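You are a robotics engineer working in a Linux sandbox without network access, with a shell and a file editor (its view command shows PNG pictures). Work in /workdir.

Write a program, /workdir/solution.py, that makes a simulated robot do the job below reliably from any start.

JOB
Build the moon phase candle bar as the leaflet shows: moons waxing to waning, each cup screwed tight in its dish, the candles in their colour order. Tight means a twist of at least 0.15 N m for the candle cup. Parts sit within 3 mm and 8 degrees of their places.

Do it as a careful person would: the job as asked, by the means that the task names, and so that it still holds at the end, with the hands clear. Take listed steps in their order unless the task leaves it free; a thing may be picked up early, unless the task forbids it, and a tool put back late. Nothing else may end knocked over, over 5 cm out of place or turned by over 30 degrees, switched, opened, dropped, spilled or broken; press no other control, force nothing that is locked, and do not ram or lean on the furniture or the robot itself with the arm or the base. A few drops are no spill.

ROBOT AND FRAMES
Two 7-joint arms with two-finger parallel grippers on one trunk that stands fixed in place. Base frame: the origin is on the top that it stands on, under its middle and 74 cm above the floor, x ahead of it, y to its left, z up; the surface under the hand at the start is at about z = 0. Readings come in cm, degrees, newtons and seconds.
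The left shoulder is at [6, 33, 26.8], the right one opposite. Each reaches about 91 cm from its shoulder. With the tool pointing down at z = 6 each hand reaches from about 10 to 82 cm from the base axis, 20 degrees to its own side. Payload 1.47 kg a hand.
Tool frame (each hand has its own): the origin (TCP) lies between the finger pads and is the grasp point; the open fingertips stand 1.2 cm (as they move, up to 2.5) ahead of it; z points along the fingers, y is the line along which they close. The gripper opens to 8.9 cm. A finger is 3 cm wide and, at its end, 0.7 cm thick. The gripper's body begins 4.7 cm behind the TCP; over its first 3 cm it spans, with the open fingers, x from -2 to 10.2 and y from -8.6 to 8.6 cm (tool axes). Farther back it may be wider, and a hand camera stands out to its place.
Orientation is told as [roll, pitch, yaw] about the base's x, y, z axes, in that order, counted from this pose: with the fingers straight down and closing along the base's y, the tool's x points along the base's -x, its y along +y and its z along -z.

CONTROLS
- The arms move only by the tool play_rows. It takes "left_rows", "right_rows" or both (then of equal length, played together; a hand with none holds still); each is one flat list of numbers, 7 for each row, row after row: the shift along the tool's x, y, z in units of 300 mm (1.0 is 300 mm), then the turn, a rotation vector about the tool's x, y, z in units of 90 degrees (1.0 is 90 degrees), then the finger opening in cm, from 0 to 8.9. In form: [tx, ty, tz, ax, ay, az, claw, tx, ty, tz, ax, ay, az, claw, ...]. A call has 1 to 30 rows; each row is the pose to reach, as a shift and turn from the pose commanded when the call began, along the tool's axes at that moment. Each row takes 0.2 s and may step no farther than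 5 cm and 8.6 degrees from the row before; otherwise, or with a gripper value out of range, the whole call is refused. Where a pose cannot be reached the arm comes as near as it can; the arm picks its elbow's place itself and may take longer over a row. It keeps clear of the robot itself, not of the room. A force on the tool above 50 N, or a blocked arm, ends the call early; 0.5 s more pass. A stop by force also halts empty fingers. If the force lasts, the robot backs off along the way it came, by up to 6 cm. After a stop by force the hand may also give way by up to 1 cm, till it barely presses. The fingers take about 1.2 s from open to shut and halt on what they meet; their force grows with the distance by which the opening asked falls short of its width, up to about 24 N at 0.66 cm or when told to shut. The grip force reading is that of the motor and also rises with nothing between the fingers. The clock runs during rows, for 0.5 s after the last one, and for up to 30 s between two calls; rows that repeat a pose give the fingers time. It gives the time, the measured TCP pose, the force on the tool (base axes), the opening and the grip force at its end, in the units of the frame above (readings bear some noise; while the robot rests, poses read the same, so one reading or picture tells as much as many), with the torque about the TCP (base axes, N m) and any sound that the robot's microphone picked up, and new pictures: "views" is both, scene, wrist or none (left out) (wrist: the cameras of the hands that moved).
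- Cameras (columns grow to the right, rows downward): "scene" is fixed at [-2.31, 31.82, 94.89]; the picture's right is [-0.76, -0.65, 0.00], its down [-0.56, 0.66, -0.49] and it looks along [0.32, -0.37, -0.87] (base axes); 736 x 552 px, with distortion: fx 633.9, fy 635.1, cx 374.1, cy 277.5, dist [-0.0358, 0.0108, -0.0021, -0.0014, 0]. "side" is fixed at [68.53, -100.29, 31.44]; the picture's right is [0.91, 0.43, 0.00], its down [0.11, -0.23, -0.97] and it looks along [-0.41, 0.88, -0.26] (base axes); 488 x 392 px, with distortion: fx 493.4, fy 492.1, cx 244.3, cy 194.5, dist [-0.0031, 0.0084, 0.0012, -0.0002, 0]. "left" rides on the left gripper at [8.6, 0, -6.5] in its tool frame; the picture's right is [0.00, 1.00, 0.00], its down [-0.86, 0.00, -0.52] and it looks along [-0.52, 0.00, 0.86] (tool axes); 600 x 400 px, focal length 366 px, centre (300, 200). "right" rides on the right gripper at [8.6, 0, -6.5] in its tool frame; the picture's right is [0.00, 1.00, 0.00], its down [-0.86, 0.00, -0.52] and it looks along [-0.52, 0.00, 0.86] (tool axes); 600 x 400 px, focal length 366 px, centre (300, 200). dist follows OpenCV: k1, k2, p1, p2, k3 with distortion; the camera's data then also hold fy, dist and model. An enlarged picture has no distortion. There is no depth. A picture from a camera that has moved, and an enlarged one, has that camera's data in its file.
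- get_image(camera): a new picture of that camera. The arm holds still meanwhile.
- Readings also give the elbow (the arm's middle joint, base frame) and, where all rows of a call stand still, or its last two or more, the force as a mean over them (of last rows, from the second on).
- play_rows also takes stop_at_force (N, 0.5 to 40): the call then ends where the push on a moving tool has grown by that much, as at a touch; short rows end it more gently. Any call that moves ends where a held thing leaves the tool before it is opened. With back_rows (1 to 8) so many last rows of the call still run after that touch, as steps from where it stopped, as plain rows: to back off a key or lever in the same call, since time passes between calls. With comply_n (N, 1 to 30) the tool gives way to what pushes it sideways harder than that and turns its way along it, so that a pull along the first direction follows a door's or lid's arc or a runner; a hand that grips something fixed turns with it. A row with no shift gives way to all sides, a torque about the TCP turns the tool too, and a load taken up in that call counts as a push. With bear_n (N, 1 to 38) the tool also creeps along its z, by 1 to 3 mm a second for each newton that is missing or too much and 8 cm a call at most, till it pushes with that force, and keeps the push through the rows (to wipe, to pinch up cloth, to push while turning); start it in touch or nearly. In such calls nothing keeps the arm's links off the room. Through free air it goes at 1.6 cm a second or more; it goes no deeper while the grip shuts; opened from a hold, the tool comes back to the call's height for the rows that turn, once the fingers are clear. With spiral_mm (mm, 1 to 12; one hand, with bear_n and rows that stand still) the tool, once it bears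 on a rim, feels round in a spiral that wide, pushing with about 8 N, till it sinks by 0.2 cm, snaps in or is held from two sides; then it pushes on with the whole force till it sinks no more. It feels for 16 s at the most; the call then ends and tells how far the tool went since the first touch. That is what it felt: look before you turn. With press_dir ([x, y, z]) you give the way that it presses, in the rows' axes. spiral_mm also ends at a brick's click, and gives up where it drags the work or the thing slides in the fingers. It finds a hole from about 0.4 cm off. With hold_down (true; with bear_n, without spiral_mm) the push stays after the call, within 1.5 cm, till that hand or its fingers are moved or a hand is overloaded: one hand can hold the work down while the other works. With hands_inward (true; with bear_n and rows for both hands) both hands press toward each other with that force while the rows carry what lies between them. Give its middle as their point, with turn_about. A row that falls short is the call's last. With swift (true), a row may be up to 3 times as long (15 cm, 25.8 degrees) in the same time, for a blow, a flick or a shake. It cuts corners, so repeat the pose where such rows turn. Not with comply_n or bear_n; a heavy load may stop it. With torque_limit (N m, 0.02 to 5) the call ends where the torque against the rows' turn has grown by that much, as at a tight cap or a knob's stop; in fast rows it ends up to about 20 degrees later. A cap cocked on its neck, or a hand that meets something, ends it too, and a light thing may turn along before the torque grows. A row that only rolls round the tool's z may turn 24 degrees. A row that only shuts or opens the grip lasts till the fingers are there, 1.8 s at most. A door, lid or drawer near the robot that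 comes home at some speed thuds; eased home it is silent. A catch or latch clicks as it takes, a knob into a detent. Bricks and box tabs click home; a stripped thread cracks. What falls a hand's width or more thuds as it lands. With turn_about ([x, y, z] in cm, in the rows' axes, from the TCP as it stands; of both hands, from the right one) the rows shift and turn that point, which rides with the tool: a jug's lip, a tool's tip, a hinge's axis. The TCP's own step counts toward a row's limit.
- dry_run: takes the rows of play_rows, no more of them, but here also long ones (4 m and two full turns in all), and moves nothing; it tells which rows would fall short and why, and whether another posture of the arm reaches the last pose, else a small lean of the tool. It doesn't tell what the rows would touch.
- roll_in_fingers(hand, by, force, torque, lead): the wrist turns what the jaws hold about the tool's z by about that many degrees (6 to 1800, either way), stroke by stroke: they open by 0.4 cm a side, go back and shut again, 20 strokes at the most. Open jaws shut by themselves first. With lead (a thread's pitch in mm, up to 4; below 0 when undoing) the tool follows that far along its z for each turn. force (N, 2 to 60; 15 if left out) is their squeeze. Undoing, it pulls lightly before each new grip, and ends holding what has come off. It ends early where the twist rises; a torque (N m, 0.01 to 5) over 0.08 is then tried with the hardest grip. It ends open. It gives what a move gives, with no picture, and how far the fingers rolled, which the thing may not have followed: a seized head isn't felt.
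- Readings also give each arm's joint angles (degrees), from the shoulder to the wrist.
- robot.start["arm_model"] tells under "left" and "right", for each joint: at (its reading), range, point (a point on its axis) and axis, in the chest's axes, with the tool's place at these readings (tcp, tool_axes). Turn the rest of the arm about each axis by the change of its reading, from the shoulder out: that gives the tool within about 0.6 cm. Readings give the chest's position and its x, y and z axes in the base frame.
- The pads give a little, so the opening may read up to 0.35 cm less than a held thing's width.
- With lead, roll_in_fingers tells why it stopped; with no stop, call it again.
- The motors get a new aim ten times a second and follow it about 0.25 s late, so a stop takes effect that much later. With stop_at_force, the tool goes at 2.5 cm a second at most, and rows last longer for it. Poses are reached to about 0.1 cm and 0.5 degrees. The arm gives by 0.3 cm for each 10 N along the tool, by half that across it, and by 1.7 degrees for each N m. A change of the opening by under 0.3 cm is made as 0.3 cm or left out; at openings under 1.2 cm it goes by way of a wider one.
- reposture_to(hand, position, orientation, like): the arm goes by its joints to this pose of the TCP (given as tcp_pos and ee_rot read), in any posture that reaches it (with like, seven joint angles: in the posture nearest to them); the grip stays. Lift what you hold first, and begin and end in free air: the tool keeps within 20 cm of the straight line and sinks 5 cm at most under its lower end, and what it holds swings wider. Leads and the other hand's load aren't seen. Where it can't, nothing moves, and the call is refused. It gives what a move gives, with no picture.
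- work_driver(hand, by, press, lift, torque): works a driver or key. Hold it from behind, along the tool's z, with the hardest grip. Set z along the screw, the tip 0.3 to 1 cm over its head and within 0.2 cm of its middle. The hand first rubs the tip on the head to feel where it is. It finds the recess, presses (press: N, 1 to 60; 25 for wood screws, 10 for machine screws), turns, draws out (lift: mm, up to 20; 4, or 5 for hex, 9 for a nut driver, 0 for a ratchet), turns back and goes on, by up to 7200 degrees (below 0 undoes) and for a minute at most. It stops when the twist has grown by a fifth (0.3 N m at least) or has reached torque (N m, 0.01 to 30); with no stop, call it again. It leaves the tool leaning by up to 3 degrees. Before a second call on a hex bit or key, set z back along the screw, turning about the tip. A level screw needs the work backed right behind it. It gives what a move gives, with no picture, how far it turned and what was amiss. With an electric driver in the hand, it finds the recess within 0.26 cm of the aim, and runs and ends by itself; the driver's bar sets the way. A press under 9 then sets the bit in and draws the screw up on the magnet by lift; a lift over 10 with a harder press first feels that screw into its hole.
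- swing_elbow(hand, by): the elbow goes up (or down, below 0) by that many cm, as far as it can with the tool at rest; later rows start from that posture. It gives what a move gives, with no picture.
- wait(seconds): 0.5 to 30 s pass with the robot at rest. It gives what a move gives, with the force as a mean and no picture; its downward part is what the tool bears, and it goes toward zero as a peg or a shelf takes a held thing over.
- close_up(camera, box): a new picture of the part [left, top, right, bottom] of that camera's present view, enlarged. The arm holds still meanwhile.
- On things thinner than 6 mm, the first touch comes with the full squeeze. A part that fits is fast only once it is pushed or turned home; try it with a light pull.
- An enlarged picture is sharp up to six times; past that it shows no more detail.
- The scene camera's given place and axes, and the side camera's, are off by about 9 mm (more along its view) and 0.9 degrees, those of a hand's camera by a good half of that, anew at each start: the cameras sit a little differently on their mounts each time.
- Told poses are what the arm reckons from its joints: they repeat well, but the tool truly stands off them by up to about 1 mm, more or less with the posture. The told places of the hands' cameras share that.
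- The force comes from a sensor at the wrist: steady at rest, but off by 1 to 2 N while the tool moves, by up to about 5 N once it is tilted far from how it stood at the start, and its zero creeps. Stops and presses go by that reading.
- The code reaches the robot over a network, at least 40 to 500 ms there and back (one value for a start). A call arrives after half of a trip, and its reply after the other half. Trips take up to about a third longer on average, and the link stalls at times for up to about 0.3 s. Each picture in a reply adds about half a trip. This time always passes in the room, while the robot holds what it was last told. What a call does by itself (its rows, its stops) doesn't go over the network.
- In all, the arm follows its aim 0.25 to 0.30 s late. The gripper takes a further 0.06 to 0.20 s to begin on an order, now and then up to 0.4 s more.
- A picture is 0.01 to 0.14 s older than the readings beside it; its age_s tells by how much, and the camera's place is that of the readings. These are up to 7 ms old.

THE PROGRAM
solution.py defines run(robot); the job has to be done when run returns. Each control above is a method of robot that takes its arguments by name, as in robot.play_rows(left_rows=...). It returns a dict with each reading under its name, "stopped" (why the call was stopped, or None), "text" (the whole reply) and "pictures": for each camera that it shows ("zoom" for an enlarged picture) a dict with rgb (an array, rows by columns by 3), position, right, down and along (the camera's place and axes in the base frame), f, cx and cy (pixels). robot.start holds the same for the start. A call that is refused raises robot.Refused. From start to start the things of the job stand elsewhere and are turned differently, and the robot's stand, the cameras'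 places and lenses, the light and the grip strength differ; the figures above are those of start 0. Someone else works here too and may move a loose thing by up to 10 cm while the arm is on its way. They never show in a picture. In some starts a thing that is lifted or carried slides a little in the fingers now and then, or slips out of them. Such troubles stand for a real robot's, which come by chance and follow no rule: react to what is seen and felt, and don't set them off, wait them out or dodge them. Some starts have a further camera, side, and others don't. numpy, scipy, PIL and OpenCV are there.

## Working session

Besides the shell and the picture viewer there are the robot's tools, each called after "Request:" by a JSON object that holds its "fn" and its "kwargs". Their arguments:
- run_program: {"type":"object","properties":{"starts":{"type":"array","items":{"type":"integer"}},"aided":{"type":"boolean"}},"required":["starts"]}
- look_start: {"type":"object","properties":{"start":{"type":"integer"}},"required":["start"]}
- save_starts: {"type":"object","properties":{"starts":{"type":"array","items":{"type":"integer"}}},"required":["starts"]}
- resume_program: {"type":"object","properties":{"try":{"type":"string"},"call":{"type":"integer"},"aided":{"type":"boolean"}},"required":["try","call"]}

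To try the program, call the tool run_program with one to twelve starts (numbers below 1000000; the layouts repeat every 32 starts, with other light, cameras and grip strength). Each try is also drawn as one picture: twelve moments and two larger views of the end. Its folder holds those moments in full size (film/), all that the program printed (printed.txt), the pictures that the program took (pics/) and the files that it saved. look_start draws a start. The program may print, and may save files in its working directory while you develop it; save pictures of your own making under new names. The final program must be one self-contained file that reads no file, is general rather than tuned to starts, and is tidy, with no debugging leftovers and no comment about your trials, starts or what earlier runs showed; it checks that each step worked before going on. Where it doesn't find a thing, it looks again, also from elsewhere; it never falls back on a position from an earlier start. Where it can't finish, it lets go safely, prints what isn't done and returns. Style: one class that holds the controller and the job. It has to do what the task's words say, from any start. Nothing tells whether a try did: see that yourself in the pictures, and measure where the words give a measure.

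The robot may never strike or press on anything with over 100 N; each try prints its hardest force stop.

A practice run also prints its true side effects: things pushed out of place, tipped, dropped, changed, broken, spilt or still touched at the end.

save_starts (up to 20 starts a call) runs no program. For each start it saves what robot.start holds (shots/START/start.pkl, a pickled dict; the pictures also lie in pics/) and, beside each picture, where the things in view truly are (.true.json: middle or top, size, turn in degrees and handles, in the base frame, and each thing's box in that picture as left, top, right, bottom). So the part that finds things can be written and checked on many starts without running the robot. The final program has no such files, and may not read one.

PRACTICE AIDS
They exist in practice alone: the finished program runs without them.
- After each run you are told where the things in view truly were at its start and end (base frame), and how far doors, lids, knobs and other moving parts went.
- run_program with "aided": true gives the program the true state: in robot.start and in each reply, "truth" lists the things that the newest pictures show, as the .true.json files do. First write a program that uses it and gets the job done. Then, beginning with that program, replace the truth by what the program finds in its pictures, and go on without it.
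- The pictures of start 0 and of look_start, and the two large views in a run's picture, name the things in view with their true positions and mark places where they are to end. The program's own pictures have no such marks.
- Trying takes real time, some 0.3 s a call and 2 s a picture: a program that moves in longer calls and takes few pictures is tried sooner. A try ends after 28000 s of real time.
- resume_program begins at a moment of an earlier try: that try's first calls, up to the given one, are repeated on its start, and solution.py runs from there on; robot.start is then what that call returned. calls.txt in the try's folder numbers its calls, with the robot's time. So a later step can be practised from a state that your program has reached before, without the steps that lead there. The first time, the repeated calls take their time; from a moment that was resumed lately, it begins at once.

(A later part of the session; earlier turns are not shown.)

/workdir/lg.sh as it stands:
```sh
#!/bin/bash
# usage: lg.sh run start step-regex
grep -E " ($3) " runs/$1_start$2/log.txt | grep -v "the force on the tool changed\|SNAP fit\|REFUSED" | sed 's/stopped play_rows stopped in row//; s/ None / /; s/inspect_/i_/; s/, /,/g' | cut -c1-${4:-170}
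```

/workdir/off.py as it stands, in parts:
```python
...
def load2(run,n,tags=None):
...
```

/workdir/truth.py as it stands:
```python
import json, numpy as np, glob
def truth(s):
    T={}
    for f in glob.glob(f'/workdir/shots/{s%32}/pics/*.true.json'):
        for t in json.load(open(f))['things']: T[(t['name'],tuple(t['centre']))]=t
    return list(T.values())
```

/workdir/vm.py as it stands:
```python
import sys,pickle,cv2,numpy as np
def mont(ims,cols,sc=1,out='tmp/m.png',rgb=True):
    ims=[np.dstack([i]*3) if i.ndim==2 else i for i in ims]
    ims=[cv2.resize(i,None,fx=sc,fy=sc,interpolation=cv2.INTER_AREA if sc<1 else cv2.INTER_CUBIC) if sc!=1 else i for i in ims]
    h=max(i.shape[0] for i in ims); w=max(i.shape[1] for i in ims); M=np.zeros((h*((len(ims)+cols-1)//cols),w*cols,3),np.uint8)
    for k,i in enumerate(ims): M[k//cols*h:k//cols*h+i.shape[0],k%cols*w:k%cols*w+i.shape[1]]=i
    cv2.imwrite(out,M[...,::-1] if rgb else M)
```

Request:
{"fn": "run_program", "kwargs": {"starts": [32,33,34,35,36,37,38,39,40,41], "aided": true}}

```text
start 32: the program ran to its end; ended at 1726 s after 688 calls; force stops 0; side effects: none; picture: runs/032_start32/film.png
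truly, at the start (base frame, cm): candle bar middle [26.5, -11.5, 1.7], turned -88.0 degrees; crescent moon middle [39.4, 4.6, 4.1], turned -85.0 degrees; half moon middle [38.5, -46.5, 4.1], turned 90.0 degrees; gibbous moon middle [38.5, 15.8, 4.1], turned -85.0 degrees; full moon middle [38.9, 10.7, 4.1], turned -85.0 degrees; gibbous moon middle [38.5, -40.6, 4.1], turned -90.0 degrees; half moon middle [39.8, 0.1, 4.1], turned 95.0 degrees; crescent moon middle [38.5, -33.6, 4.1], turned -90.0 degrees; drip dish middle [38.8, 28.7, 0.6], turned -113.0 degrees; drip dish middle [11.7, -20.6, 0.6], turned -16.0 degrees; drip dish middle [46.4, -43.7, 0.6], turned 52.0 degrees; drip dish middle [32.5, -60.0, 0.6], turned 168.0 degrees; chime candle middle [39.8, -18.8, 5.6], turned -92.0 degrees; chime candle middle [40.0, -13.6, 5.6], turned -92.0 degrees; chime candle middle [39.5, -24.0, 5.6], turned -92.0 degrees; chime candle middle [40.2, -8.4, 5.6], turned -92.0 degrees
truly, at the end (base frame, cm): candle bar middle [26.4, -11.4, 1.7], turned -88.0 degrees; crescent moon middle [29.6, 5.6, 4.3], turned -89.0 degrees; half moon middle [30.3, -22.3, 4.3], turned 92.0 degrees; gibbous moon middle [29.9, -6.0, 4.3], turned -88.0 degrees; full moon middle [30.0, -11.3, 4.3], turned -88.0 degrees; gibbous moon middle [30.2, -16.5, 4.3], turned 92.0 degrees; half moon middle [29.7, -0.2, 4.3], turned -88.0 degrees; crescent moon middle [30.5, -28.1, 4.3], turned 92.0 degrees; drip dish middle [23.7, 3.6, 2.7], turned -140.0 degrees; drip dish middle [23.9, -6.4, 2.7], turned 165.0 degrees; drip dish middle [24.2, -16.4, 2.7], turned 70.0 degrees; drip dish middle [24.5, -26.4, 2.7], turned -88.0 degrees; chime candle middle [23.6, 3.6, 8.9], turned -103.0 degrees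; chime candle middle [23.9, -6.4, 8.9], turned -105.0 degrees; chime candle middle [24.2, -16.4, 8.9], turned -58.0 degrees; chime candle middle [24.5, -26.4, 8.9], turned 74.0 degrees
The candle bar is built.
done 19 calls 685 t 1725.4 real 3864 cpu 103 MB 297

start 33: the program ran to its end; ended at 1819 s after 950 calls; force stops 0; side effects: none; picture: runs/032_start33/film.png
truly, at the start (base frame, cm): candle bar middle [27.2, 15.2, 1.7], turned -88.0 degrees; crescent moon middle [39.3, 37.8, 4.1], turned -87.0 degrees; half moon middle [38.9, -17.9, 4.1], turned 83.0 degrees; gibbous moon middle [38.6, 49.0, 4.1], turned -87.0 degrees; full moon middle [38.9, 43.9, 4.1], turned -87.0 degrees; gibbous moon middle [39.7, -12.1, 4.1], turned -97.0 degrees; half moon middle [39.5, 33.3, 4.1], turned 93.0 degrees; crescent moon middle [40.5, -5.1, 4.1], turned -97.0 degrees; drip dish middle [21.6, 65.0, 0.6], turned 67.0 degrees; drip dish middle [28.7, 45.8, 0.6], turned -13.0 degrees; drip dish middle [9.7, 5.0, 0.6], turned -126.0 degrees; drip dish middle [38.8, -29.9, 0.6], turned 42.0 degrees; chime candle middle [43.9, 12.4, 5.6], turned -79.0 degrees; chime candle middle [42.9, 17.5, 5.6], turned -79.0 degrees; chime candle middle [45.0, 7.3, 5.6], turned -79.0 degrees; chime candle middle [41.9, 22.6, 5.6], turned -79.0 degrees
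truly, at the end (base frame, cm): candle bar middle [27.2, 15.3, 1.7], turned -88.0 degrees; crescent moon middle [30.2, 32.2, 4.3], turned -88.0 degrees; half moon middle [31.2, 4.4, 4.3], turned 92.0 degrees; gibbous moon middle [30.6, 20.7, 4.3], turned -88.0 degrees; full moon middle [30.8, 15.4, 4.3], turned 92.0 degrees; gibbous moon middle [31.0, 10.2, 4.3], turned 92.0 degrees; half moon middle [30.4, 26.5, 4.3], turned -88.0 degrees; crescent moon middle [31.4, -1.4, 4.3], turned 92.0 degrees; drip dish middle [24.3, 30.2, 2.7], turned -7.0 degrees; drip dish middle [24.6, 20.2, 2.7], turned -42.0 degrees; drip dish middle [25.0, 10.3, 2.7], turned 31.0 degrees; drip dish middle [25.4, 0.3, 2.7], turned 103.0 degrees; chime candle middle [24.2, 30.2, 8.9], turned -62.0 degrees; chime candle middle [24.6, 20.2, 8.9], turned -46.0 degrees; chime candle middle [24.9, 10.2, 8.9], turned -91.0 degrees; chime candle middle [25.3, 0.2, 8.9], turned -122.0 degrees
cup 1: the cup is not in the hand
cup 2: the cup could not be brought within reach
The candle bar is built.
done 19 calls 939 t 1818.9 real 4342 cpu 202 MB 325

start 34: the program ran to its end; ended at 1806 s after 895 calls; force stops 0; side effects: none; picture: runs/032_start34/film.png
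truly, at the start (base frame, cm): candle bar middle [15.0, -4.6, 1.7], turned 99.0 degrees; crescent moon middle [40.0, 14.4, 4.1], turned -95.0 degrees; half moon middle [28.9, -32.4, 4.1], turned 93.0 degrees; gibbous moon middle [41.0, 25.6, 4.1], turned -95.0 degrees; full moon middle [40.5, 20.5, 4.1], turned -95.0 degrees; gibbous moon middle [28.6, -26.6, 4.1], turned -87.0 degrees; half moon middle [39.6, 9.9, 4.1], turned 85.0 degrees; crescent moon middle [28.2, -19.6, 4.1], turned -87.0 degrees; drip dish middle [43.2, 37.9, 0.6], turned 178.0 degrees; drip dish middle [29.8, -7.7, 0.6], turned -20.0 degrees; drip dish middle [24.4, -50.0, 0.6], turned 46.0 degrees; drip dish middle [20.3, -35.7, 0.6], turned 169.0 degrees; chime candle middle [40.0, -9.4, 5.6], turned -101.0 degrees; chime candle middle [40.9, -4.3, 5.6], turned -101.0 degrees; chime candle middle [39.0, -14.5, 5.6], turned -101.0 degrees; chime candle middle [41.9, 0.8, 5.6], turned -101.0 degrees
truly, at the end (base frame, cm): candle bar middle [14.9, -4.6, 1.7], turned 99.0 degrees; crescent moon middle [8.7, 11.5, 4.3], turned -81.0 degrees; half moon middle [13.0, -16.0, 4.3], turned 99.0 degrees; gibbous moon middle [10.5, 0.1, 4.3], turned -81.0 degrees; full moon middle [11.3, -5.1, 4.3], turned -81.0 degrees; gibbous moon middle [12.1, -10.3, 4.3], turned 99.0 degrees; half moon middle [9.6, 5.8, 4.3], turned -81.0 degrees; crescent moon middle [13.9, -21.7, 4.3], turned 99.0 degrees; drip dish middle [15.0, 10.7, 2.7], turned 173.0 degrees; drip dish middle [16.5, 0.8, 2.7], turned -52.0 degrees; drip dish middle [19.6, -19.0, 2.7], turned 54.0 degrees; drip dish middle [18.1, -9.1, 2.7], turned -46.0 degrees; chime candle middle [19.5, -19.0, 8.9], turned 46.0 degrees; chime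 candle middle [18.0, -9.2, 8.9], turned -106.0 degrees; chime candle middle [16.5, 0.7, 8.9], turned -62.0 degrees; chime candle middle [14.9, 10.6, 8.9], turned -74.0 degrees
cup 3: the cup could not be brought within reach
cup 4: the hand met something on its way to the cup
The candle bar is built.
done 19 calls 881 t 1806.2 real 4270 cpu 147 MB 317

start 35: the program ran to its end; ended at 2298 s after 1108 calls; force stops 0; side effects: none; picture: runs/032_start35/film.png
truly, at the start (base frame, cm): candle bar middle [15.1, -4.9, 1.7], turned 89.0 degrees; crescent moon middle [28.6, 12.5, 4.1], turned -94.0 degrees; half moon middle [28.5, -41.4, 4.1], turned 90.0 degrees; gibbous moon middle [29.3, 23.7, 4.1], turned -94.0 degrees; full moon middle [29.0, 18.6, 4.1], turned -94.0 degrees; gibbous moon middle [28.5, -35.6, 4.1], turned -90.0 degrees; half moon middle [28.3, 8.0, 4.1], turned 86.0 degrees; crescent moon middle [28.5, -28.6, 4.1], turned -90.0 degrees; drip dish middle [1.5, 12.3, 0.6], turned 121.0 degrees; drip dish middle [10.1, 23.1, 0.6], turned 10.0 degrees; drip dish middle [18.4, -35.9, 0.6], turned 79.0 degrees; drip dish middle [35.8, -50.7, 0.6], turned -79.0 degrees; chime candle middle [28.8, -14.3, 5.6], turned -92.0 degrees; chime candle middle [29.0, -9.1, 5.6], turned -92.0 degrees; chime candle middle [28.7, -19.5, 5.6], turned -92.0 degrees; chime candle middle [29.2, -3.9, 5.6], turned -92.0 degrees
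truly, at the end (base frame, cm): candle bar middle [15.5, -5.3, 1.7], turned 91.0 degrees; crescent moon middle [11.6, 11.5, 4.3], turned -89.0 degrees; half moon middle [12.1, -16.4, 4.3], turned 91.0 degrees; gibbous moon middle [11.8, -0.1, 4.3], turned -89.0 degrees; full moon middle [11.9, -5.3, 4.3], turned -89.0 degrees; gibbous moon middle [12.0, -10.6, 4.3], turned 91.0 degrees; half moon middle [11.7, 5.7, 4.3], turned -89.0 degrees; crescent moon middle [12.2, -22.2, 4.3], turned 91.0 degrees; drip dish middle [18.0, -10.2, 2.8], turned -119.0 degrees; drip dish middle [17.8, -0.2, 2.7], turned 72.0 degrees; drip dish middle [17.7, 9.8, 2.7], turned 152.0 degrees; drip dish middle [18.2, -20.2, 2.7], turned 132.0 degrees; chime candle middle [18.2, -20.2, 8.9], turned -90.0 degrees; chime candle middle [29.0, -9.1, 5.6], turned -92.0 degrees; chime candle middle [17.8, -0.2, 8.9], turned -47.0 degrees; chime candle middle [17.7, 9.8, 8.9], turned -90.0 degrees
moon 3: the moon is not in the hand
dish 4: no dish for this place is in sight
cup 2: no way was found to bring the cup to its place
cup 2: there is no free way
cup 2: no way was found to bring the cup to its place
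cup 2: there is no free way
cup 2: no way was found to bring the cup to its place
cup 2: no way was found to bring the cup to its place
cup 2: no way was found to bring the cup to its place
cup 2: no way was found to bring the cup to its place
Not done: cup 2, candle 2
done 17 calls 1095 t 2297.9 real 5200 cpu 403 MB 355

start 36: the program ran to its end; ended at 1356 s after 658 calls; force stops 0; side effects: none; picture: runs/032_start36/film.png
truly, at the start (base frame, cm): candle bar middle [26.4, 25.4, 1.7], turned -89.0 degrees; crescent moon middle [36.8, 46.1, 4.1], turned -89.0 degrees; half moon middle [40.9, -8.6, 4.1], turned 95.0 degrees; gibbous moon middle [36.6, 57.3, 4.1], turned -89.0 degrees; full moon middle [36.7, 52.2, 4.1], turned -89.0 degrees; gibbous moon middle [40.4, -2.7, 4.1], turned -85.0 degrees; half moon middle [36.8, 41.6, 4.1], turned 91.0 degrees; crescent moon middle [39.8, 4.3, 4.1], turned -85.0 degrees; drip dish middle [47.0, 68.8, 0.6], turned -111.0 degrees; drip dish middle [11.7, 59.1, 0.6], turned 9.0 degrees; drip dish middle [13.2, 16.9, 0.6], turned -35.0 degrees; drip dish middle [13.7, 2.1, 0.6], turned -179.0 degrees; chime candle middle [41.8, 23.3, 5.6], turned -88.0 degrees; chime candle middle [41.7, 28.5, 5.6], turned -88.0 degrees; chime candle middle [42.0, 18.1, 5.6], turned -88.0 degrees; chime candle middle [41.5, 33.7, 5.6], turned -88.0 degrees
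truly, at the end (base frame, cm): candle bar middle [26.2, 25.6, 1.7], turned -89.0 degrees; crescent moon middle [29.4, 42.5, 4.3], turned -89.0 degrees; half moon middle [30.1, 14.6, 4.3], turned 91.0 degrees; gibbous moon middle [29.7, 30.9, 4.3], turned -89.0 degrees; full moon middle [29.8, 25.7, 4.3], turned 91.0 degrees; gibbous moon middle [30.0, 20.4, 4.3], turned 92.0 degrees; half moon middle [29.6, 36.7, 4.3], turned -89.0 degrees; crescent moon middle [30.3, 8.8, 4.3], turned 91.0 degrees; drip dish middle [23.5, 40.5, 2.7], turned -156.0 degrees; drip dish middle [23.8, 30.5, 2.7], turned -64.0 degrees; drip dish middle [24.0, 20.5, 2.7], turned 26.0 degrees; drip dish middle [24.3, 10.5, 2.7], turned 32.0 degrees; chime candle middle [23.5, 40.5, 8.9], turned -57.0 degrees; chime candle middle [23.7, 30.5, 8.9], turned -57.0 degrees; chime candle middle [24.0, 20.5, 8.9], turned -104.0 degrees; chime candle middle [24.2, 10.5, 8.9], turned -132.0 degrees
The candle bar is built.
done 19 calls 654 t 1355.5 real 3340 cpu 75 MB 279

start 37: the program ran to its end; ended at 1475 s after 666 calls; force stops 0; side effects: none; picture: runs/032_start37/film.png
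truly, at the start (base frame, cm): candle bar middle [26.3, -17.4, 1.7], turned -91.0 degrees; crescent moon middle [38.5, 6.2, 4.1], turned -93.0 degrees; half moon middle [41.0, -45.2, 4.1], turned 97.0 degrees; gibbous moon middle [39.1, 17.4, 4.1], turned -93.0 degrees; full moon middle [38.9, 12.4, 4.1], turned -93.0 degrees; gibbous moon middle [40.3, -39.3, 4.1], turned -83.0 degrees; half moon middle [38.3, 1.7, 4.1], turned 87.0 degrees; crescent moon middle [39.4, -32.4, 4.1], turned -83.0 degrees; drip dish middle [10.0, -9.7, 0.6], turned -53.0 degrees; drip dish middle [16.9, 25.6, 0.6], turned 164.0 degrees; drip dish middle [8.3, -22.6, 0.6], turned 94.0 degrees; drip dish middle [16.1, -58.4, 0.6], turned 55.0 degrees; chime candle middle [43.0, -16.9, 5.6], turned -79.0 degrees; chime candle middle [42.1, -11.8, 5.6], turned -79.0 degrees; chime candle middle [44.0, -22.0, 5.6], turned -79.0 degrees; chime candle middle [41.1, -6.7, 5.6], turned -79.0 degrees
truly, at the end (base frame, cm): candle bar middle [25.1, -17.1, 1.7], turned -91.0 degrees; crescent moon middle [29.0, -0.3, 4.3], turned -91.0 degrees; half moon middle [28.4, -28.2, 4.3], turned 89.0 degrees; gibbous moon middle [28.8, -11.9, 4.3], turned -91.0 degrees; full moon middle [28.6, -17.1, 4.3], turned -91.0 degrees; gibbous moon middle [28.5, -22.4, 4.3], turned 89.0 degrees; half moon middle [28.9, -6.1, 4.3], turned -91.0 degrees; crescent moon middle [28.3, -34.0, 4.3], turned 89.0 degrees; drip dish middle [22.8, -12.1, 2.7], turned -25.0 degrees; drip dish middle [23.0, -2.1, 2.7], turned 42.0 degrees; drip dish middle [22.5, -22.0, 2.7], turned 150.0 degrees; drip dish middle [22.4, -32.0, 2.7], turned 133.0 degrees; chime candle middle [23.0, -2.0, 8.9], turned -110.0 degrees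; chime candle middle [22.7, -12.0, 8.9], turned -110.0 degrees; chime candle middle [22.6, -22.0, 8.9], turned 114.0 degrees; chime candle middle [22.3, -32.0, 8.9], turned -104.0 degrees
The candle bar is built.
done 19 calls 664 t 1475.1 real 3685 cpu 64 MB 316

start 38: the program ran to its end; ended at 1356 s after 665 calls; force stops 0; side effects: none; picture: runs/032_start38/film.png
truly, at the start (base frame, cm): candle bar middle [23.0, -19.9, 1.7], turned -89.0 degrees; crescent moon middle [33.5, 1.6, 4.1], turned -90.0 degrees; half moon middle [39.6, -51.4, 4.1], turned 93.0 degrees; gibbous moon middle [33.5, 12.8, 4.1], turned -90.0 degrees; full moon middle [33.5, 7.8, 4.1], turned -90.0 degrees; gibbous moon middle [39.3, -45.5, 4.1], turned -87.0 degrees; half moon middle [33.5, -2.9, 4.1], turned 90.0 degrees; crescent moon middle [38.9, -38.6, 4.1], turned -87.0 degrees; drip dish middle [9.3, 19.9, 0.6], turned 165.0 degrees; drip dish middle [3.8, -18.4, 0.6], turned -162.0 degrees; drip dish middle [7.3, -50.2, 0.6], turned 57.0 degrees; drip dish middle [13.7, -61.4, 0.6], turned -161.0 degrees; chime candle middle [36.6, -23.4, 5.6], turned -100.0 degrees; chime candle middle [37.6, -18.3, 5.6], turned -100.0 degrees; chime candle middle [35.7, -28.5, 5.6], turned -100.0 degrees; chime candle middle [38.5, -13.2, 5.6], turned -100.0 degrees
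truly, at the end (base frame, cm): candle bar middle [23.7, -19.6, 1.7], turned -88.0 degrees; crescent moon middle [26.6, -2.6, 4.3], turned -88.0 degrees; half moon middle [27.7, -30.4, 4.3], turned 93.0 degrees; gibbous moon middle [27.0, -14.2, 4.3], turned -87.0 degrees; full moon middle [27.3, -19.4, 4.3], turned -88.0 degrees; gibbous moon middle [27.5, -24.7, 4.3], turned 92.0 degrees; half moon middle [26.8, -8.4, 4.3], turned -88.0 degrees; crescent moon middle [28.0, -36.2, 4.3], turned 92.0 degrees; drip dish middle [20.6, -4.7, 2.7], turned 62.0 degrees; drip dish middle [21.1, -14.6, 2.7], turned 66.0 degrees; drip dish middle [21.5, -24.6, 2.7], turned 150.0 degrees; drip dish middle [22.0, -34.7, 2.7], turned 111.0 degrees; chime candle middle [20.6, -4.7, 8.9], turned -112.0 degrees; chime candle middle [21.1, -14.7, 8.9], turned -128.0 degrees; chime candle middle [21.5, -24.7, 8.9], turned -82.0 degrees; chime candle middle [21.9, -34.6, 8.9], turned -174.0 degrees
The candle bar is built.
done 19 calls 657 t 1356.1 real 3332 cpu 92 MB 290

start 39: the program ran to its end; ended at 1532 s after 711 calls; force stops 0; side effects: none; picture: runs/032_start39/film.png
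truly, at the start (base frame, cm): candle bar middle [27.8, -12.4, 1.7], turned -92.0 degrees; crescent moon middle [40.4, 8.9, 4.1], turned -84.0 degrees; half moon middle [38.5, -46.4, 4.1], turned 90.0 degrees; gibbous moon middle [39.3, 20.0, 4.1], turned -84.0 degrees; full moon middle [39.8, 15.0, 4.1], turned -84.0 degrees; gibbous moon middle [38.5, -40.6, 4.1], turned -90.0 degrees; half moon middle [40.9, 4.4, 4.1], turned 96.0 degrees; crescent moon middle [38.5, -33.6, 4.1], turned -90.0 degrees; drip dish middle [28.3, 21.5, 0.6], turned 59.0 degrees; drip dish middle [19.7, 24.8, 0.6], turned -76.0 degrees; drip dish middle [45.8, -31.9, 0.6], turned -69.0 degrees; drip dish middle [14.0, -58.6, 0.6], turned 42.0 degrees; chime candle middle [43.4, -15.8, 5.6], turned -84.0 degrees; chime candle middle [42.9, -10.6, 5.6], turned -84.0 degrees; chime candle middle [44.0, -21.0, 5.6], turned -84.0 degrees; chime candle middle [42.3, -5.4, 5.6], turned -84.0 degrees
truly, at the end (base frame, cm): candle bar middle [27.5, -12.2, 1.7], turned -93.0 degrees; crescent moon middle [31.8, 4.5, 4.3], turned -93.0 degrees; half moon middle [30.6, -23.3, 4.3], turned 87.0 degrees; gibbous moon middle [31.3, -7.1, 4.3], turned -93.0 degrees; full moon middle [31.1, -12.3, 4.3], turned -93.0 degrees; gibbous moon middle [30.9, -17.6, 4.3], turned 87.0 degrees; half moon middle [31.6, -1.3, 4.3], turned -93.0 degrees; crescent moon middle [30.4, -29.1, 4.3], turned 87.0 degrees; drip dish middle [25.3, -7.0, 2.7], turned -18.0 degrees; drip dish middle [25.7, 3.0, 2.7], turned 131.0 degrees; drip dish middle [24.9, -17.0, 2.7], turned -44.0 degrees; drip dish middle [24.5, -27.0, 2.7], turned 62.0 degrees; chime candle middle [25.7, 2.9, 8.9], turned -116.0 degrees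; chime candle middle [25.3, -7.1, 8.9], turned -116.0 degrees; chime candle middle [24.9, -17.0, 8.9], turned -57.0 degrees; chime candle middle [24.4, -27.0, 8.9], turned 79.0 degrees
dish 4: the dish is not in the hand
cup 3: there is no free way
The candle bar is built.
done 19 calls 709 t 1532.4 real 3636 cpu 261 MB 304

start 40: the program ran to its end; ended at 1376 s after 678 calls; force stops 0; side effects: none; picture: runs/032_start40/film.png
truly, at the start (base frame, cm): candle bar middle [27.2, -2.4, 1.7], turned -91.0 degrees; crescent moon middle [38.3, 16.8, 4.1], turned -95.0 degrees; half moon middle [39.1, -36.4, 4.1], turned 95.0 degrees; gibbous moon middle [39.3, 28.0, 4.1], turned -95.0 degrees; full moon middle [38.8, 23.0, 4.1], turned -95.0 degrees; gibbous moon middle [38.6, -30.6, 4.1], turned -85.0 degrees; half moon middle [37.9, 12.4, 4.1], turned 85.0 degrees; crescent moon middle [37.9, -23.6, 4.1], turned -85.0 degrees; drip dish middle [14.5, 12.9, 0.6], turned 106.0 degrees; drip dish middle [20.7, 31.5, 0.6], turned 106.0 degrees; drip dish middle [8.9, -22.2, 0.6], turned -1.0 degrees; drip dish middle [53.5, -28.6, 0.6], turned -51.0 degrees; chime candle middle [39.9, -8.6, 5.6], turned -84.0 degrees; chime candle middle [39.4, -3.4, 5.6], turned -84.0 degrees; chime candle middle [40.4, -13.8, 5.6], turned -84.0 degrees; chime candle middle [38.9, 1.7, 5.6], turned -84.0 degrees
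truly, at the end (base frame, cm): candle bar middle [27.0, -2.2, 1.7], turned -91.0 degrees; crescent moon middle [30.8, 14.6, 4.3], turned -91.0 degrees; half moon middle [30.4, -13.3, 4.3], turned 89.0 degrees; gibbous moon middle [30.7, 3.0, 4.3], turned -91.0 degrees; full moon middle [30.6, -2.2, 4.3], turned -91.0 degrees; gibbous moon middle [30.5, -7.5, 4.3], turned 89.0 degrees; half moon middle [30.8, 8.8, 4.3], turned -91.0 degrees; crescent moon middle [30.3, -19.1, 4.3], turned 89.0 degrees; drip dish middle [24.7, 2.9, 2.7], turned 76.0 degrees; drip dish middle [24.9, 12.9, 2.7], turned -44.0 degrees; drip dish middle [24.5, -7.2, 2.7], turned 60.0 degrees; drip dish middle [24.4, -17.1, 2.7], turned 44.0 degrees; chime candle middle [24.8, 12.9, 8.9], turned -88.0 degrees; chime candle middle [24.7, 2.8, 8.9], turned -115.0 degrees; chime candle middle [24.5, -7.1, 8.9], turned -71.0 degrees; chime candle middle [24.4, -17.1, 8.9], turned -88.0 degrees
cup 4: the cup is not in the hand
The candle bar is built.
done 19 calls 670 t 1376.0 real 3259 cpu 72 MB 300

start 41: the program ran to its end; ended at 1466 s after 725 calls; force stops 0; side effects: none; picture: runs/032_start41/film.png
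truly, at the start (base frame, cm): candle bar middle [27.1, -5.9, 1.7], turned -90.0 degrees; crescent moon middle [40.0, 14.6, 4.1], turned -78.0 degrees; half moon middle [38.5, -36.5, 4.1], turned 90.0 degrees; gibbous moon middle [37.7, 25.6, 4.1], turned -78.0 degrees; full moon middle [38.8, 20.6, 4.1], turned -78.0 degrees; gibbous moon middle [38.5, -30.6, 4.1], turned -90.0 degrees; half moon middle [40.9, 10.2, 4.1], turned 102.0 degrees; crescent moon middle [38.5, -23.6, 4.1], turned -90.0 degrees; drip dish middle [18.1, 29.8, 0.6], turned 22.0 degrees; drip dish middle [14.7, 8.8, 0.6], turned 99.0 degrees; drip dish middle [46.4, -26.1, 0.6], turned 95.0 degrees; drip dish middle [6.8, -21.4, 0.6], turned -99.0 degrees; chime candle middle [42.2, -8.7, 5.6], turned -90.0 degrees; chime candle middle [42.2, -3.5, 5.6], turned -90.0 degrees; chime candle middle [42.2, -13.9, 5.6], turned -90.0 degrees; chime candle middle [42.1, 1.7, 5.6], turned -90.0 degrees
truly, at the end (base frame, cm): candle bar middle [26.9, -5.9, 1.7], turned -90.0 degrees; crescent moon middle [30.5, 10.9, 4.3], turned -90.0 degrees; half moon middle [30.5, -17.0, 4.3], turned 90.0 degrees; gibbous moon middle [30.5, -0.7, 4.3], turned -90.0 degrees; full moon middle [30.5, -5.9, 4.3], turned -91.0 degrees; gibbous moon middle [30.5, -11.2, 4.3], turned 90.0 degrees; half moon middle [30.5, 5.1, 4.3], turned -90.0 degrees; crescent moon middle [30.5, -22.8, 4.3], turned 90.0 degrees; drip dish middle [24.5, 9.1, 2.7], turned -141.0 degrees; drip dish middle [24.5, -1.0, 2.7], turned 114.0 degrees; drip dish middle [24.4, -20.9, 2.7], turned -55.0 degrees; drip dish middle [24.5, -10.9, 2.7], turned 7.0 degrees; chime candle middle [24.5, 9.1, 8.9], turned -104.0 degrees; chime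 candle middle [24.5, -1.0, 8.9], turned -120.0 degrees; chime candle middle [24.5, -10.9, 8.9], turned -74.0 degrees; chime candle middle [24.4, -20.9, 8.9], turned -105.0 degrees
cup 4: no way was found to bring the cup to its place
cup 4: no way was found to bring the cup to its place
cup 4: no way was found to bring the cup to its place
The candle bar is built.
done 19 calls 723 t 1466.2 real 3568 cpu 94 MB 314
```

View /workdir/runs/032_start36/film.png

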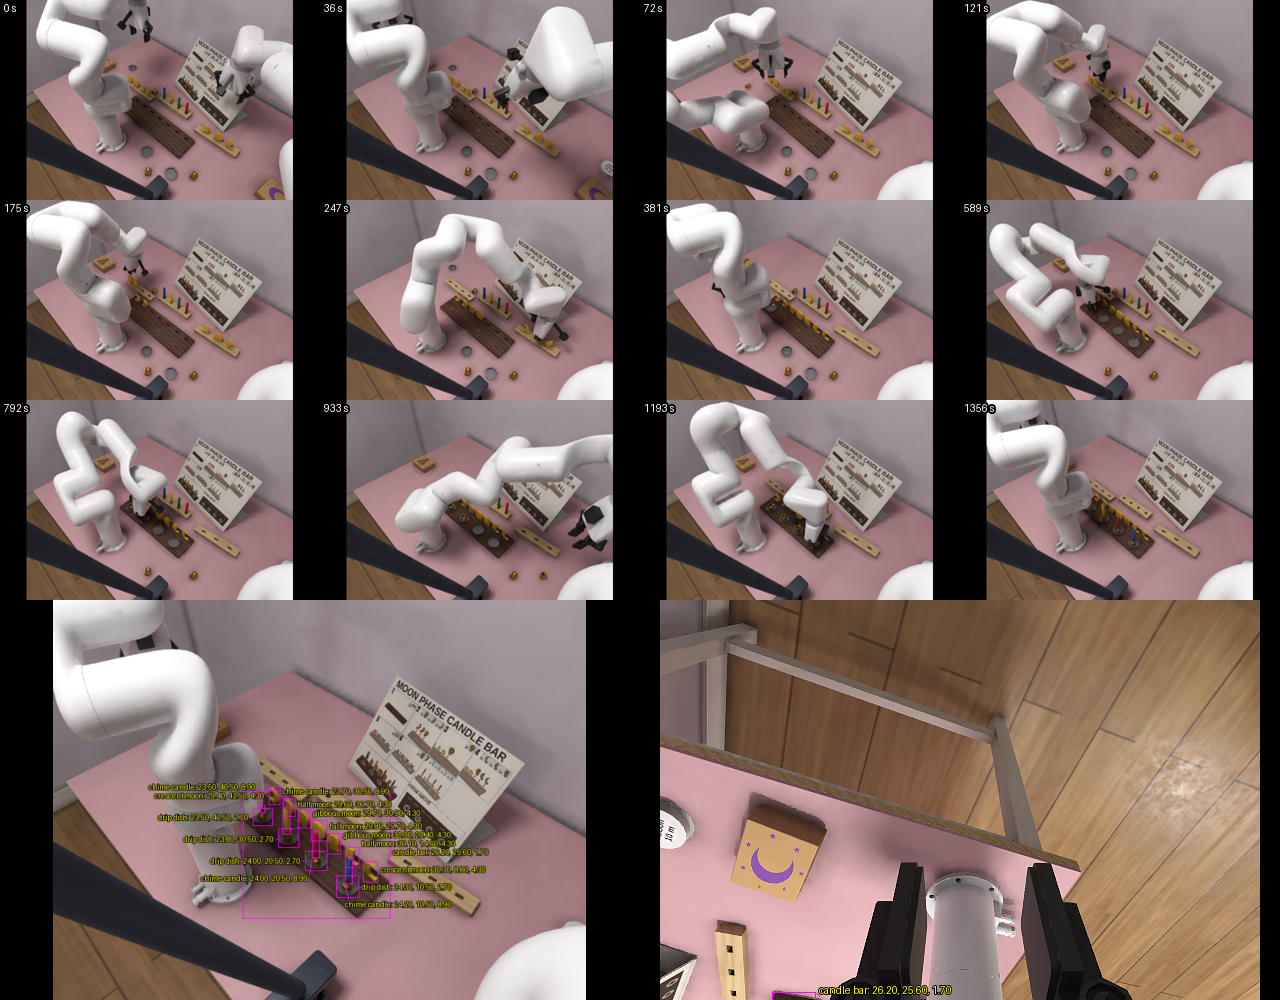

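```bash
cd /workdir; for s in 32 33 34 35 36 37 38 39 40 41; do echo "== $s"; grep -E "SETBACK|BLOCKED|left the tool|room|BAR FAILED|sight failed|limit|thud" runs/032_start$s/log.txt | cut -c1-170 | awk '{k=$3 $4 $5 $6 $7 $8 $9; c[k]++; if (c[k]<=2) print}' ; done
```

```text
== 32
== 33
333 t483 cup0 SETBACK the cup is not in the hand
532 t881 cup1 SETBACK the cup could not be brought within reach
646 t1134 cup2 BLOCKED left the arm cannot get there [94, -58, -51, 171, 144, -39, -45] -> [94, -57, -53, 172, 151, -43, -47]
654 t1153 cup2 BLOCKED left the arm cannot get there [46, -24, -37, 169, -154, -37, -120] -> [48, -24, -38, 170, -165, -38, -121]
736 t1376 cup3 BLOCKED right there is no free way [108, -41, 4, 160, -11, 79, -32] -> [-9, 33, 3, 144, -153, -57, 3]
747 t1414 cup3 BLOCKED right the arm cannot get down there [108, -100, -97, 148, 131, -75, 107] -> [107, -105, -95, 149, 129, -79, 111]
751 t1427 cup3 BLOCKED right the arm cannot get down there [115, -82, -78, 162, 132, -64, -55] -> [115, -83, -78, 162, 131, -65, -54]
== 34
374 t638 cup0 stopped roll_in_fingers the arm has no room for the strokes [19.73, -19.02, 6.64] F [-0.1, 0.2, 0.4] w 2.2
545 t1075 cup2 SETBACK the cup could not be brought within reach
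640 t1318 cup3 SETBACK the hand met something on its way to the cup
727 t1472 cup3 BLOCKED left the arm cannot get there [51, -42, -22, 172, 147, -22, 15] -> [51, -43, -22, 173, 152, -25, 14]
734 t1491 cup3 BLOCKED left the arm cannot get there [18, -35, -18, 171, -156, -22, -49] -> [18, -34, -18, 171, -166, -22, -51]
== 35
133 t220 moon2 stopped play_rows stopped in row 8 (right hand): the held thing left the tool; the comma [28.51, -35.98, 11.74] F [-0.1, 0.2, 0.0] w 0.0
133 t220 moon2 SETBACK the moon is not in the hand
392 t674 dish3 SETBACK no dish for this place is in sight
525 t1044 cup1 SETBACK no way was found to bring the cup to its place
587 t1157 cup1 BLOCKED right there is no free way [35, -68, 66, 162, -109, -53, -25] -> [58, 36, -7, 97, -13, 24, -146]
587 t1157 cup1 BLOCKED right there is no free way [35, -68, 66, 162, -109, -53, -25] -> [46, 35, 4, 99, 6, 21, 164]
587 t1157 cup1 SETBACK there is no free way
639 t1274 cup1 SETBACK no way was found to bring the cup to its place
693 t1378 cup1 SETBACK there is no free way
916 t1986 candle0 BLOCKED right the arm cannot get there [-18, -91, 35, 160, 39, 107, -19] -> [-30, -103, 42, 162, 46, 117, -17]
== 36
== 37
227 t363 dish0 BLOCKED left the arm cannot get down there [79, -30, -30, 166, 158, -43, 84] -> [76, -29, -29, 166, 160, -42, 81]
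233 t373 dish0 BLOCKED left the arm cannot get down there [77, -30, -30, 166, 159, -42, -99] -> [76, -29, -29, 166, 160, -42, -99]
481 t1022 cup2 stopped roll_in_fingers the arm has no room for the strokes [22.81, -22.15, 6.57] F [0.3, 0.8, -0.6] w 2.19
487 t1079 cup2 stopped roll_in_fingers the arm has no room for the strokes [22.82, -22.15, 6.39] F [0.1, 0.2, 0.0] w 2.31
== 38
== 39
286 t411 dish3 SETBACK the dish is not in the hand
466 t857 cup2 BLOCKED right there is no free way [159, -54, 5, 166, -9, 85, -36] -> [155, -30, -24, 167, 162, -43, -33]
467 t883 cup2 BLOCKED right there is no free way [159, -54, 5, 166, -9, 85, -36] -> [155, -30, -24, 167, 162, -43, 147]
471 t991 cup2 SETBACK there is no free way
== 40
370 t662 cup1 BLOCKED left the arm cannot get there [-17, -86, 65, 169, -88, -72, -66] -> [-21, -95, 71, 170, -85, -87, -64]
489 t1032 cup3 stopped play_rows stopped in row 5 (right hand): the held thing left the tool; the comma [39.16, -46.06, 5.67] F [0.1, 0.2, 0.1] w 1.64
489 t1032 cup3 SETBACK the cup is not in the hand
== 41
453 t967 cup3 SETBACK no way was found to bring the cup to its place
487 t1015 cup3 SETBACK no way was found to bring the cup to its place
```

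```bash
cd /workdir; ./lg.sh 032 35 "moon2" 200 | head -20; ./lg.sh 032 35 "dish3" 330 | head -12;  ./lg.sh 032 35 "cup1" 200 | grep -v "stock\|bar d\|SNAP survey" | head -60
```

```text
121 t201 moon2 SNAP real 484
121 t201 moon2 vias 2
125 t207 moon2 sight i_moon moon gibbous [28.5,-35.0,2.0] ax [0.0,0.0,1.0] d [-0.07,-0.08] score 0.93
125 t207 moon2 take right moon gibbous cost 1.18 tilt -20.0 q [-26,-35,-3,164,18,61,51]
129 t211 moon2 sight take moon gibbous [28.48,-34.9,2.0] ax [0.0,0.0,1.0] d [-0.03,0.1] score 0.89
133 t220 moon2  8 (right hand): the held thing left the tool; the comma [28.51,-35.98,11.74] F [-0.1,0.2,0.0] w 0.0
133 t220 moon2 SETBACK the moon is not in the hand
135 t223 moon2 SNAP survey
160 t254 moon2 bar d [0.03,-0.15] -0.51
160 t254 moon2 stock 12 4s cagr(29,-14)64 caye(29,-9)60 care(29,-19)56 cabl(29,-4)67 mofu(29,19)77 mocr(29,13)77 mogi(30,24)75 moha(28,8)74 mogi(28,-36)74 cu(42,13)77 cu(35,16)76 cu(-4,-8)73 di(2,12)8
185 t289 moon2 bar d [-0.0,-0.03] 0.09
185 t289 moon2 stock 24 8s cagr(29,-14)63 caye(29,-9)56 care(29,-19)59 cabl(29,-4)64 mogi(29,-35)76 mocr(29,13)76 mofu(29,19)75 mogi(30,24)73 moha(28,8)71 cu(42,13)76 cu(35,16)75 cu(-4,-8)72 di(2,12)8
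185 t289 moon2 SNAP real 667
185 t289 moon2 vias 1
189 t302 moon2 sight i_moon moon gibbous [28.53,-34.97,2.0] ax [0.0,0.0,1.0] d [0.02,-0.13] score 0.93
189 t302 moon2 take right moon gibbous cost 1.18 tilt -20.0 q [-26,-35,-3,164,18,61,51]
193 t307 moon2 sight take moon gibbous [28.47,-34.88,2.0] ax [0.0,0.0,1.0] d [-0.06,0.08] score 0.87
197 t317 moon2 held w 0.8
198 t317 moon2 vias 2
204 t324 moon2 bar d [0.0,0.19] 0.15
392 t674 dish3 SNAP real 1442
392 t674 dish3 SETBACK no dish for this place is in sight
394 t678 dish3 SNAP survey
419 t710 dish3 bar d [-0.04,-0.06] 0.32
419 t710 dish3 stock 12 2s cagr(29,-14)65 caye(29,-9)59 care(28,-19)55 cabl(29,-4)65 cu(16,-42)80 cu(42,13)76 cu(35,16)75 cu(-4,-8)74 di(19,-36)72
419 t710 dish3 SNAP real 1509
419 t710 dish3 take right dish cost 2.5 tilt 0.0 q [28,-29,-28,166,160,-42,-102]
420 t716 dish3 vias 1
426 t724 dish3 sight take dish [18.31,-35.92,0.0] ax [0.0,0.0,1.0] d [-0.25,0.04] score 0.96
430 t734 dish3 held w 5.08
431 t734 dish3 vias 1
441 t748 dish3 bar d [0.0,0.08] -0.3
515 t1026 cup1 SNAP real 2353
520 t1035 cup1 sight i_cup cup [-4.28,-7.7,1.2] ax [0.28,0.96,0.0] d [-0.17,-0.11] score 0.82
520 t1035 cup1 vias 1
525 t1044 cup1 sight i_cup cup [-4.24,-7.52,1.2] ax [0.29,0.96,0.0] d [0.04,0.18] score 0.84
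525 t1044 cup1 SETBACK no way was found to bring the cup to its place
527 t1050 cup1 vias 2
554 t1085 cup1 SNAP real 2466
556 t1091 cup1 sight i_cup cup [-4.2,-7.5,1.2] ax [0.29,0.96,0.0] d [-0.19,-0.08] score 0.81
565 t1109 cup1 sight i_cup cup [-4.28,-7.54,1.2] ax [0.27,0.96,0.0] d [-0.26,-0.12] score 0.8
565 t1109 cup1 vias 3
570 t1120 cup1 sight i_cup cup [-4.27,-7.52,1.2] ax [0.3,0.96,0.0] d [0.01,0.02] score 0.83
570 t1120 cup1 stage to [50.0,20.0,1.2] ax [0.87,0.5,0.0]
570 t1120 cup1 take right cup cost 4.43 tilt -25.0 q [42,-72,66,165,-109,-55,-20]
571 t1126 cup1 vias 5
582 t1147 cup1 sight take cup [-4.26,-7.52,1.2] ax [0.31,0.95,0.0] d [0.01,-0.0] score 0.91
586 t1157 cup1 held w 2.4
587 t1157 cup1 BLOCKED right there is no free way [35,-68,66,162,-109,-53,-25] -> [58,36,-7,97,-13,24,-146]
587 t1157 cup1 BLOCKED right there is no free way [35,-68,66,162,-109,-53,-25] -> [46,35,4,99,6,21,164]
587 t1157 cup1 BLOCKED right there is no free way [35,-68,66,162,-109,-53,-25] -> [58,36,-7,97,-13,24,-146]
587 t1157 cup1 BLOCKED right there is no free way [35,-68,66,162,-109,-53,-25] -> [46,35,4,99,6,21,164]
587 t1157 cup1 BLOCKED right there is no free way [35,-68,66,162,-109,-53,-25] -> [58,36,-7,97,-13,24,-146]
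587 t1157 cup1 BLOCKED right there is no free way [35,-68,66,162,-109,-53,-25] -> [46,35,4,99,6,21,164]
587 t1157 cup1 SETBACK there is no free way
587 t1157 cup1 put back
587 t1157 cup1 BLOCKED right there is no free way [35,-68,66,162,-109,-53,-25] -> [144,-35,-21,172,-54,45,-71]
591 t1195 cup1 lower 0.03 F [0.8,-0.4,0.1]
594 t1200 cup1 vias 2
624 t1243 cup1 SNAP real 2874
626 t1248 cup1 sight i_cup cup [-3.87,-7.67,1.2] ax [0.06,1.0,0.0] d [-0.01,-0.06] score 0.79
635 t1265 cup1 sight i_cup cup [-3.85,-7.61,1.2] ax [0.07,1.0,0.0] d [0.02,0.0] score 0.78
635 t1265 cup1 vias 2
639 t1274 cup1 sight i_cup cup [-3.88,-7.6,1.2] ax [0.05,1.0,0.0] d [-0.03,0.01] score 0.83
639 t1274 cup1 SETBACK no way was found to bring the cup to its place
641 t1279 cup1 vias 1
667 t1313 cup1 SNAP real 3003
669 t1318 cup1 sight i_cup cup [-3.91,-7.67,1.2] ax [0.07,1.0,0.0] d [-0.21,-0.16] score 0.79
669 t1318 cup1 vias 2
679 t1337 cup1 sight i_cup cup [-3.95,-7.74,1.2] ax [0.07,1.0,0.0] d [-0.25,-0.24] score 0.79
679 t1337 cup1 vias 1
682 t1347 cup1 sight i_cup cup [-3.95,-7.73,1.2] ax [0.06,1.0,0.0] d [0.01,0.01] score 0.83
682 t1347 cup1 stage to [40.0,32.0,1.2] ax [0.87,0.5,0.0]
682 t1347 cup1 take right cup cost 4.2 tilt -25.0 q [65,-40,46,166,-135,-26,-15]
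683 t1352 cup1 vias 2
688 t1368 cup1 sight take cup [-3.94,-7.52,1.2] ax [0.08,1.0,0.0] d [0.0,0.21] score 0.9
692 t1378 cup1 held w 2.36
693 t1378 cup1 BLOCKED right there is no free way [55,-36,50,161,-133,-26,-21] -> [55,45,7,81,15,33,138]
693 t1378 cup1 BLOCKED right there is no free way [55,-36,50,161,-133,-26,-21] -> [55,45,7,81,15,33,138]
693 t1378 cup1 BLOCKED right there is no free way [55,-36,50,161,-133,-26,-21] -> [55,45,7,81,15,33,138]
693 t1378 cup1 BLOCKED right there is no free way [55,-36,50,161,-133,-26,-21] -> [55,45,7,81,15,33,138]
693 t1378 cup1 BLOCKED right there is no free way [55,-36,50,161,-133,-26,-21] -> [54,44,11,85,-16,27,-167]
693 t1378 cup1 BLOCKED right there is no free way [55,-36,50,161,-133,-26,-21] -> [55,45,7,81,15,33,138]
693 t1378 cup1 SETBACK there is no free way
693 t1378 cup1 put back
697 t1416 cup1 lower -0.0 F [1.0,-1.0,0.5]
700 t1421 cup1 BLOCKED right there is no free way [62,-42,48,166,-132,-28,-17] -> [50,-39,0,125,0,76,0]
700 t1421 cup1 BLOCKED right there is no free way [62,-42,48,166,-132,-28,-17] -> [50,-39,0,125,0,76,0]
700 t1421 cup1 BLOCKED right there is no free way [62,-42,48,166,-132,-28,-17] -> [50,-39,0,125,0,76,0]
700 t1421 cup1 BLOCKED right there is no free way [62,-42,48,166,-132,-28,-17] -> [50,-39,0,125,0,76,0]
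700 t1421 cup1 vias 1
729 t1491 cup1 SNAP real 3457
```

```bash
cd /workdir; cat > tmp/t1.py <<'E'
exec(open('/workdir/off.py').read())
c,V=load2('032',35,['inspect_cup','peer','take','look_from'])
vs=[v for v in V if v.n in (520,525,582,688)]+[v for v in V if 527<v.n<554][3:5]
print([(v.n,v.tag) for v in vs])
cv2.imwrite('tmp/a.png',np.vstack([np.hstack([v.rgb for v in vs[i:i+3]]) for i in (0,3)])[...,::-1])
E
python tmp/t1.py; ls runs/032_start35/film
```

```text
[(520, 'peer'), (525, 'peer'), (582, 'take'), (688, 'take'), (537, 'look_from'), (539, 'look_from')]
00_0s.png
01_54s.png
02_117s.png
03_184s.png
04_299s.png
05_471s.png
06_779s.png
07_990s.png
08_1218s.png
09_1530s.png
10_1931s.png
11_2298s.png
```

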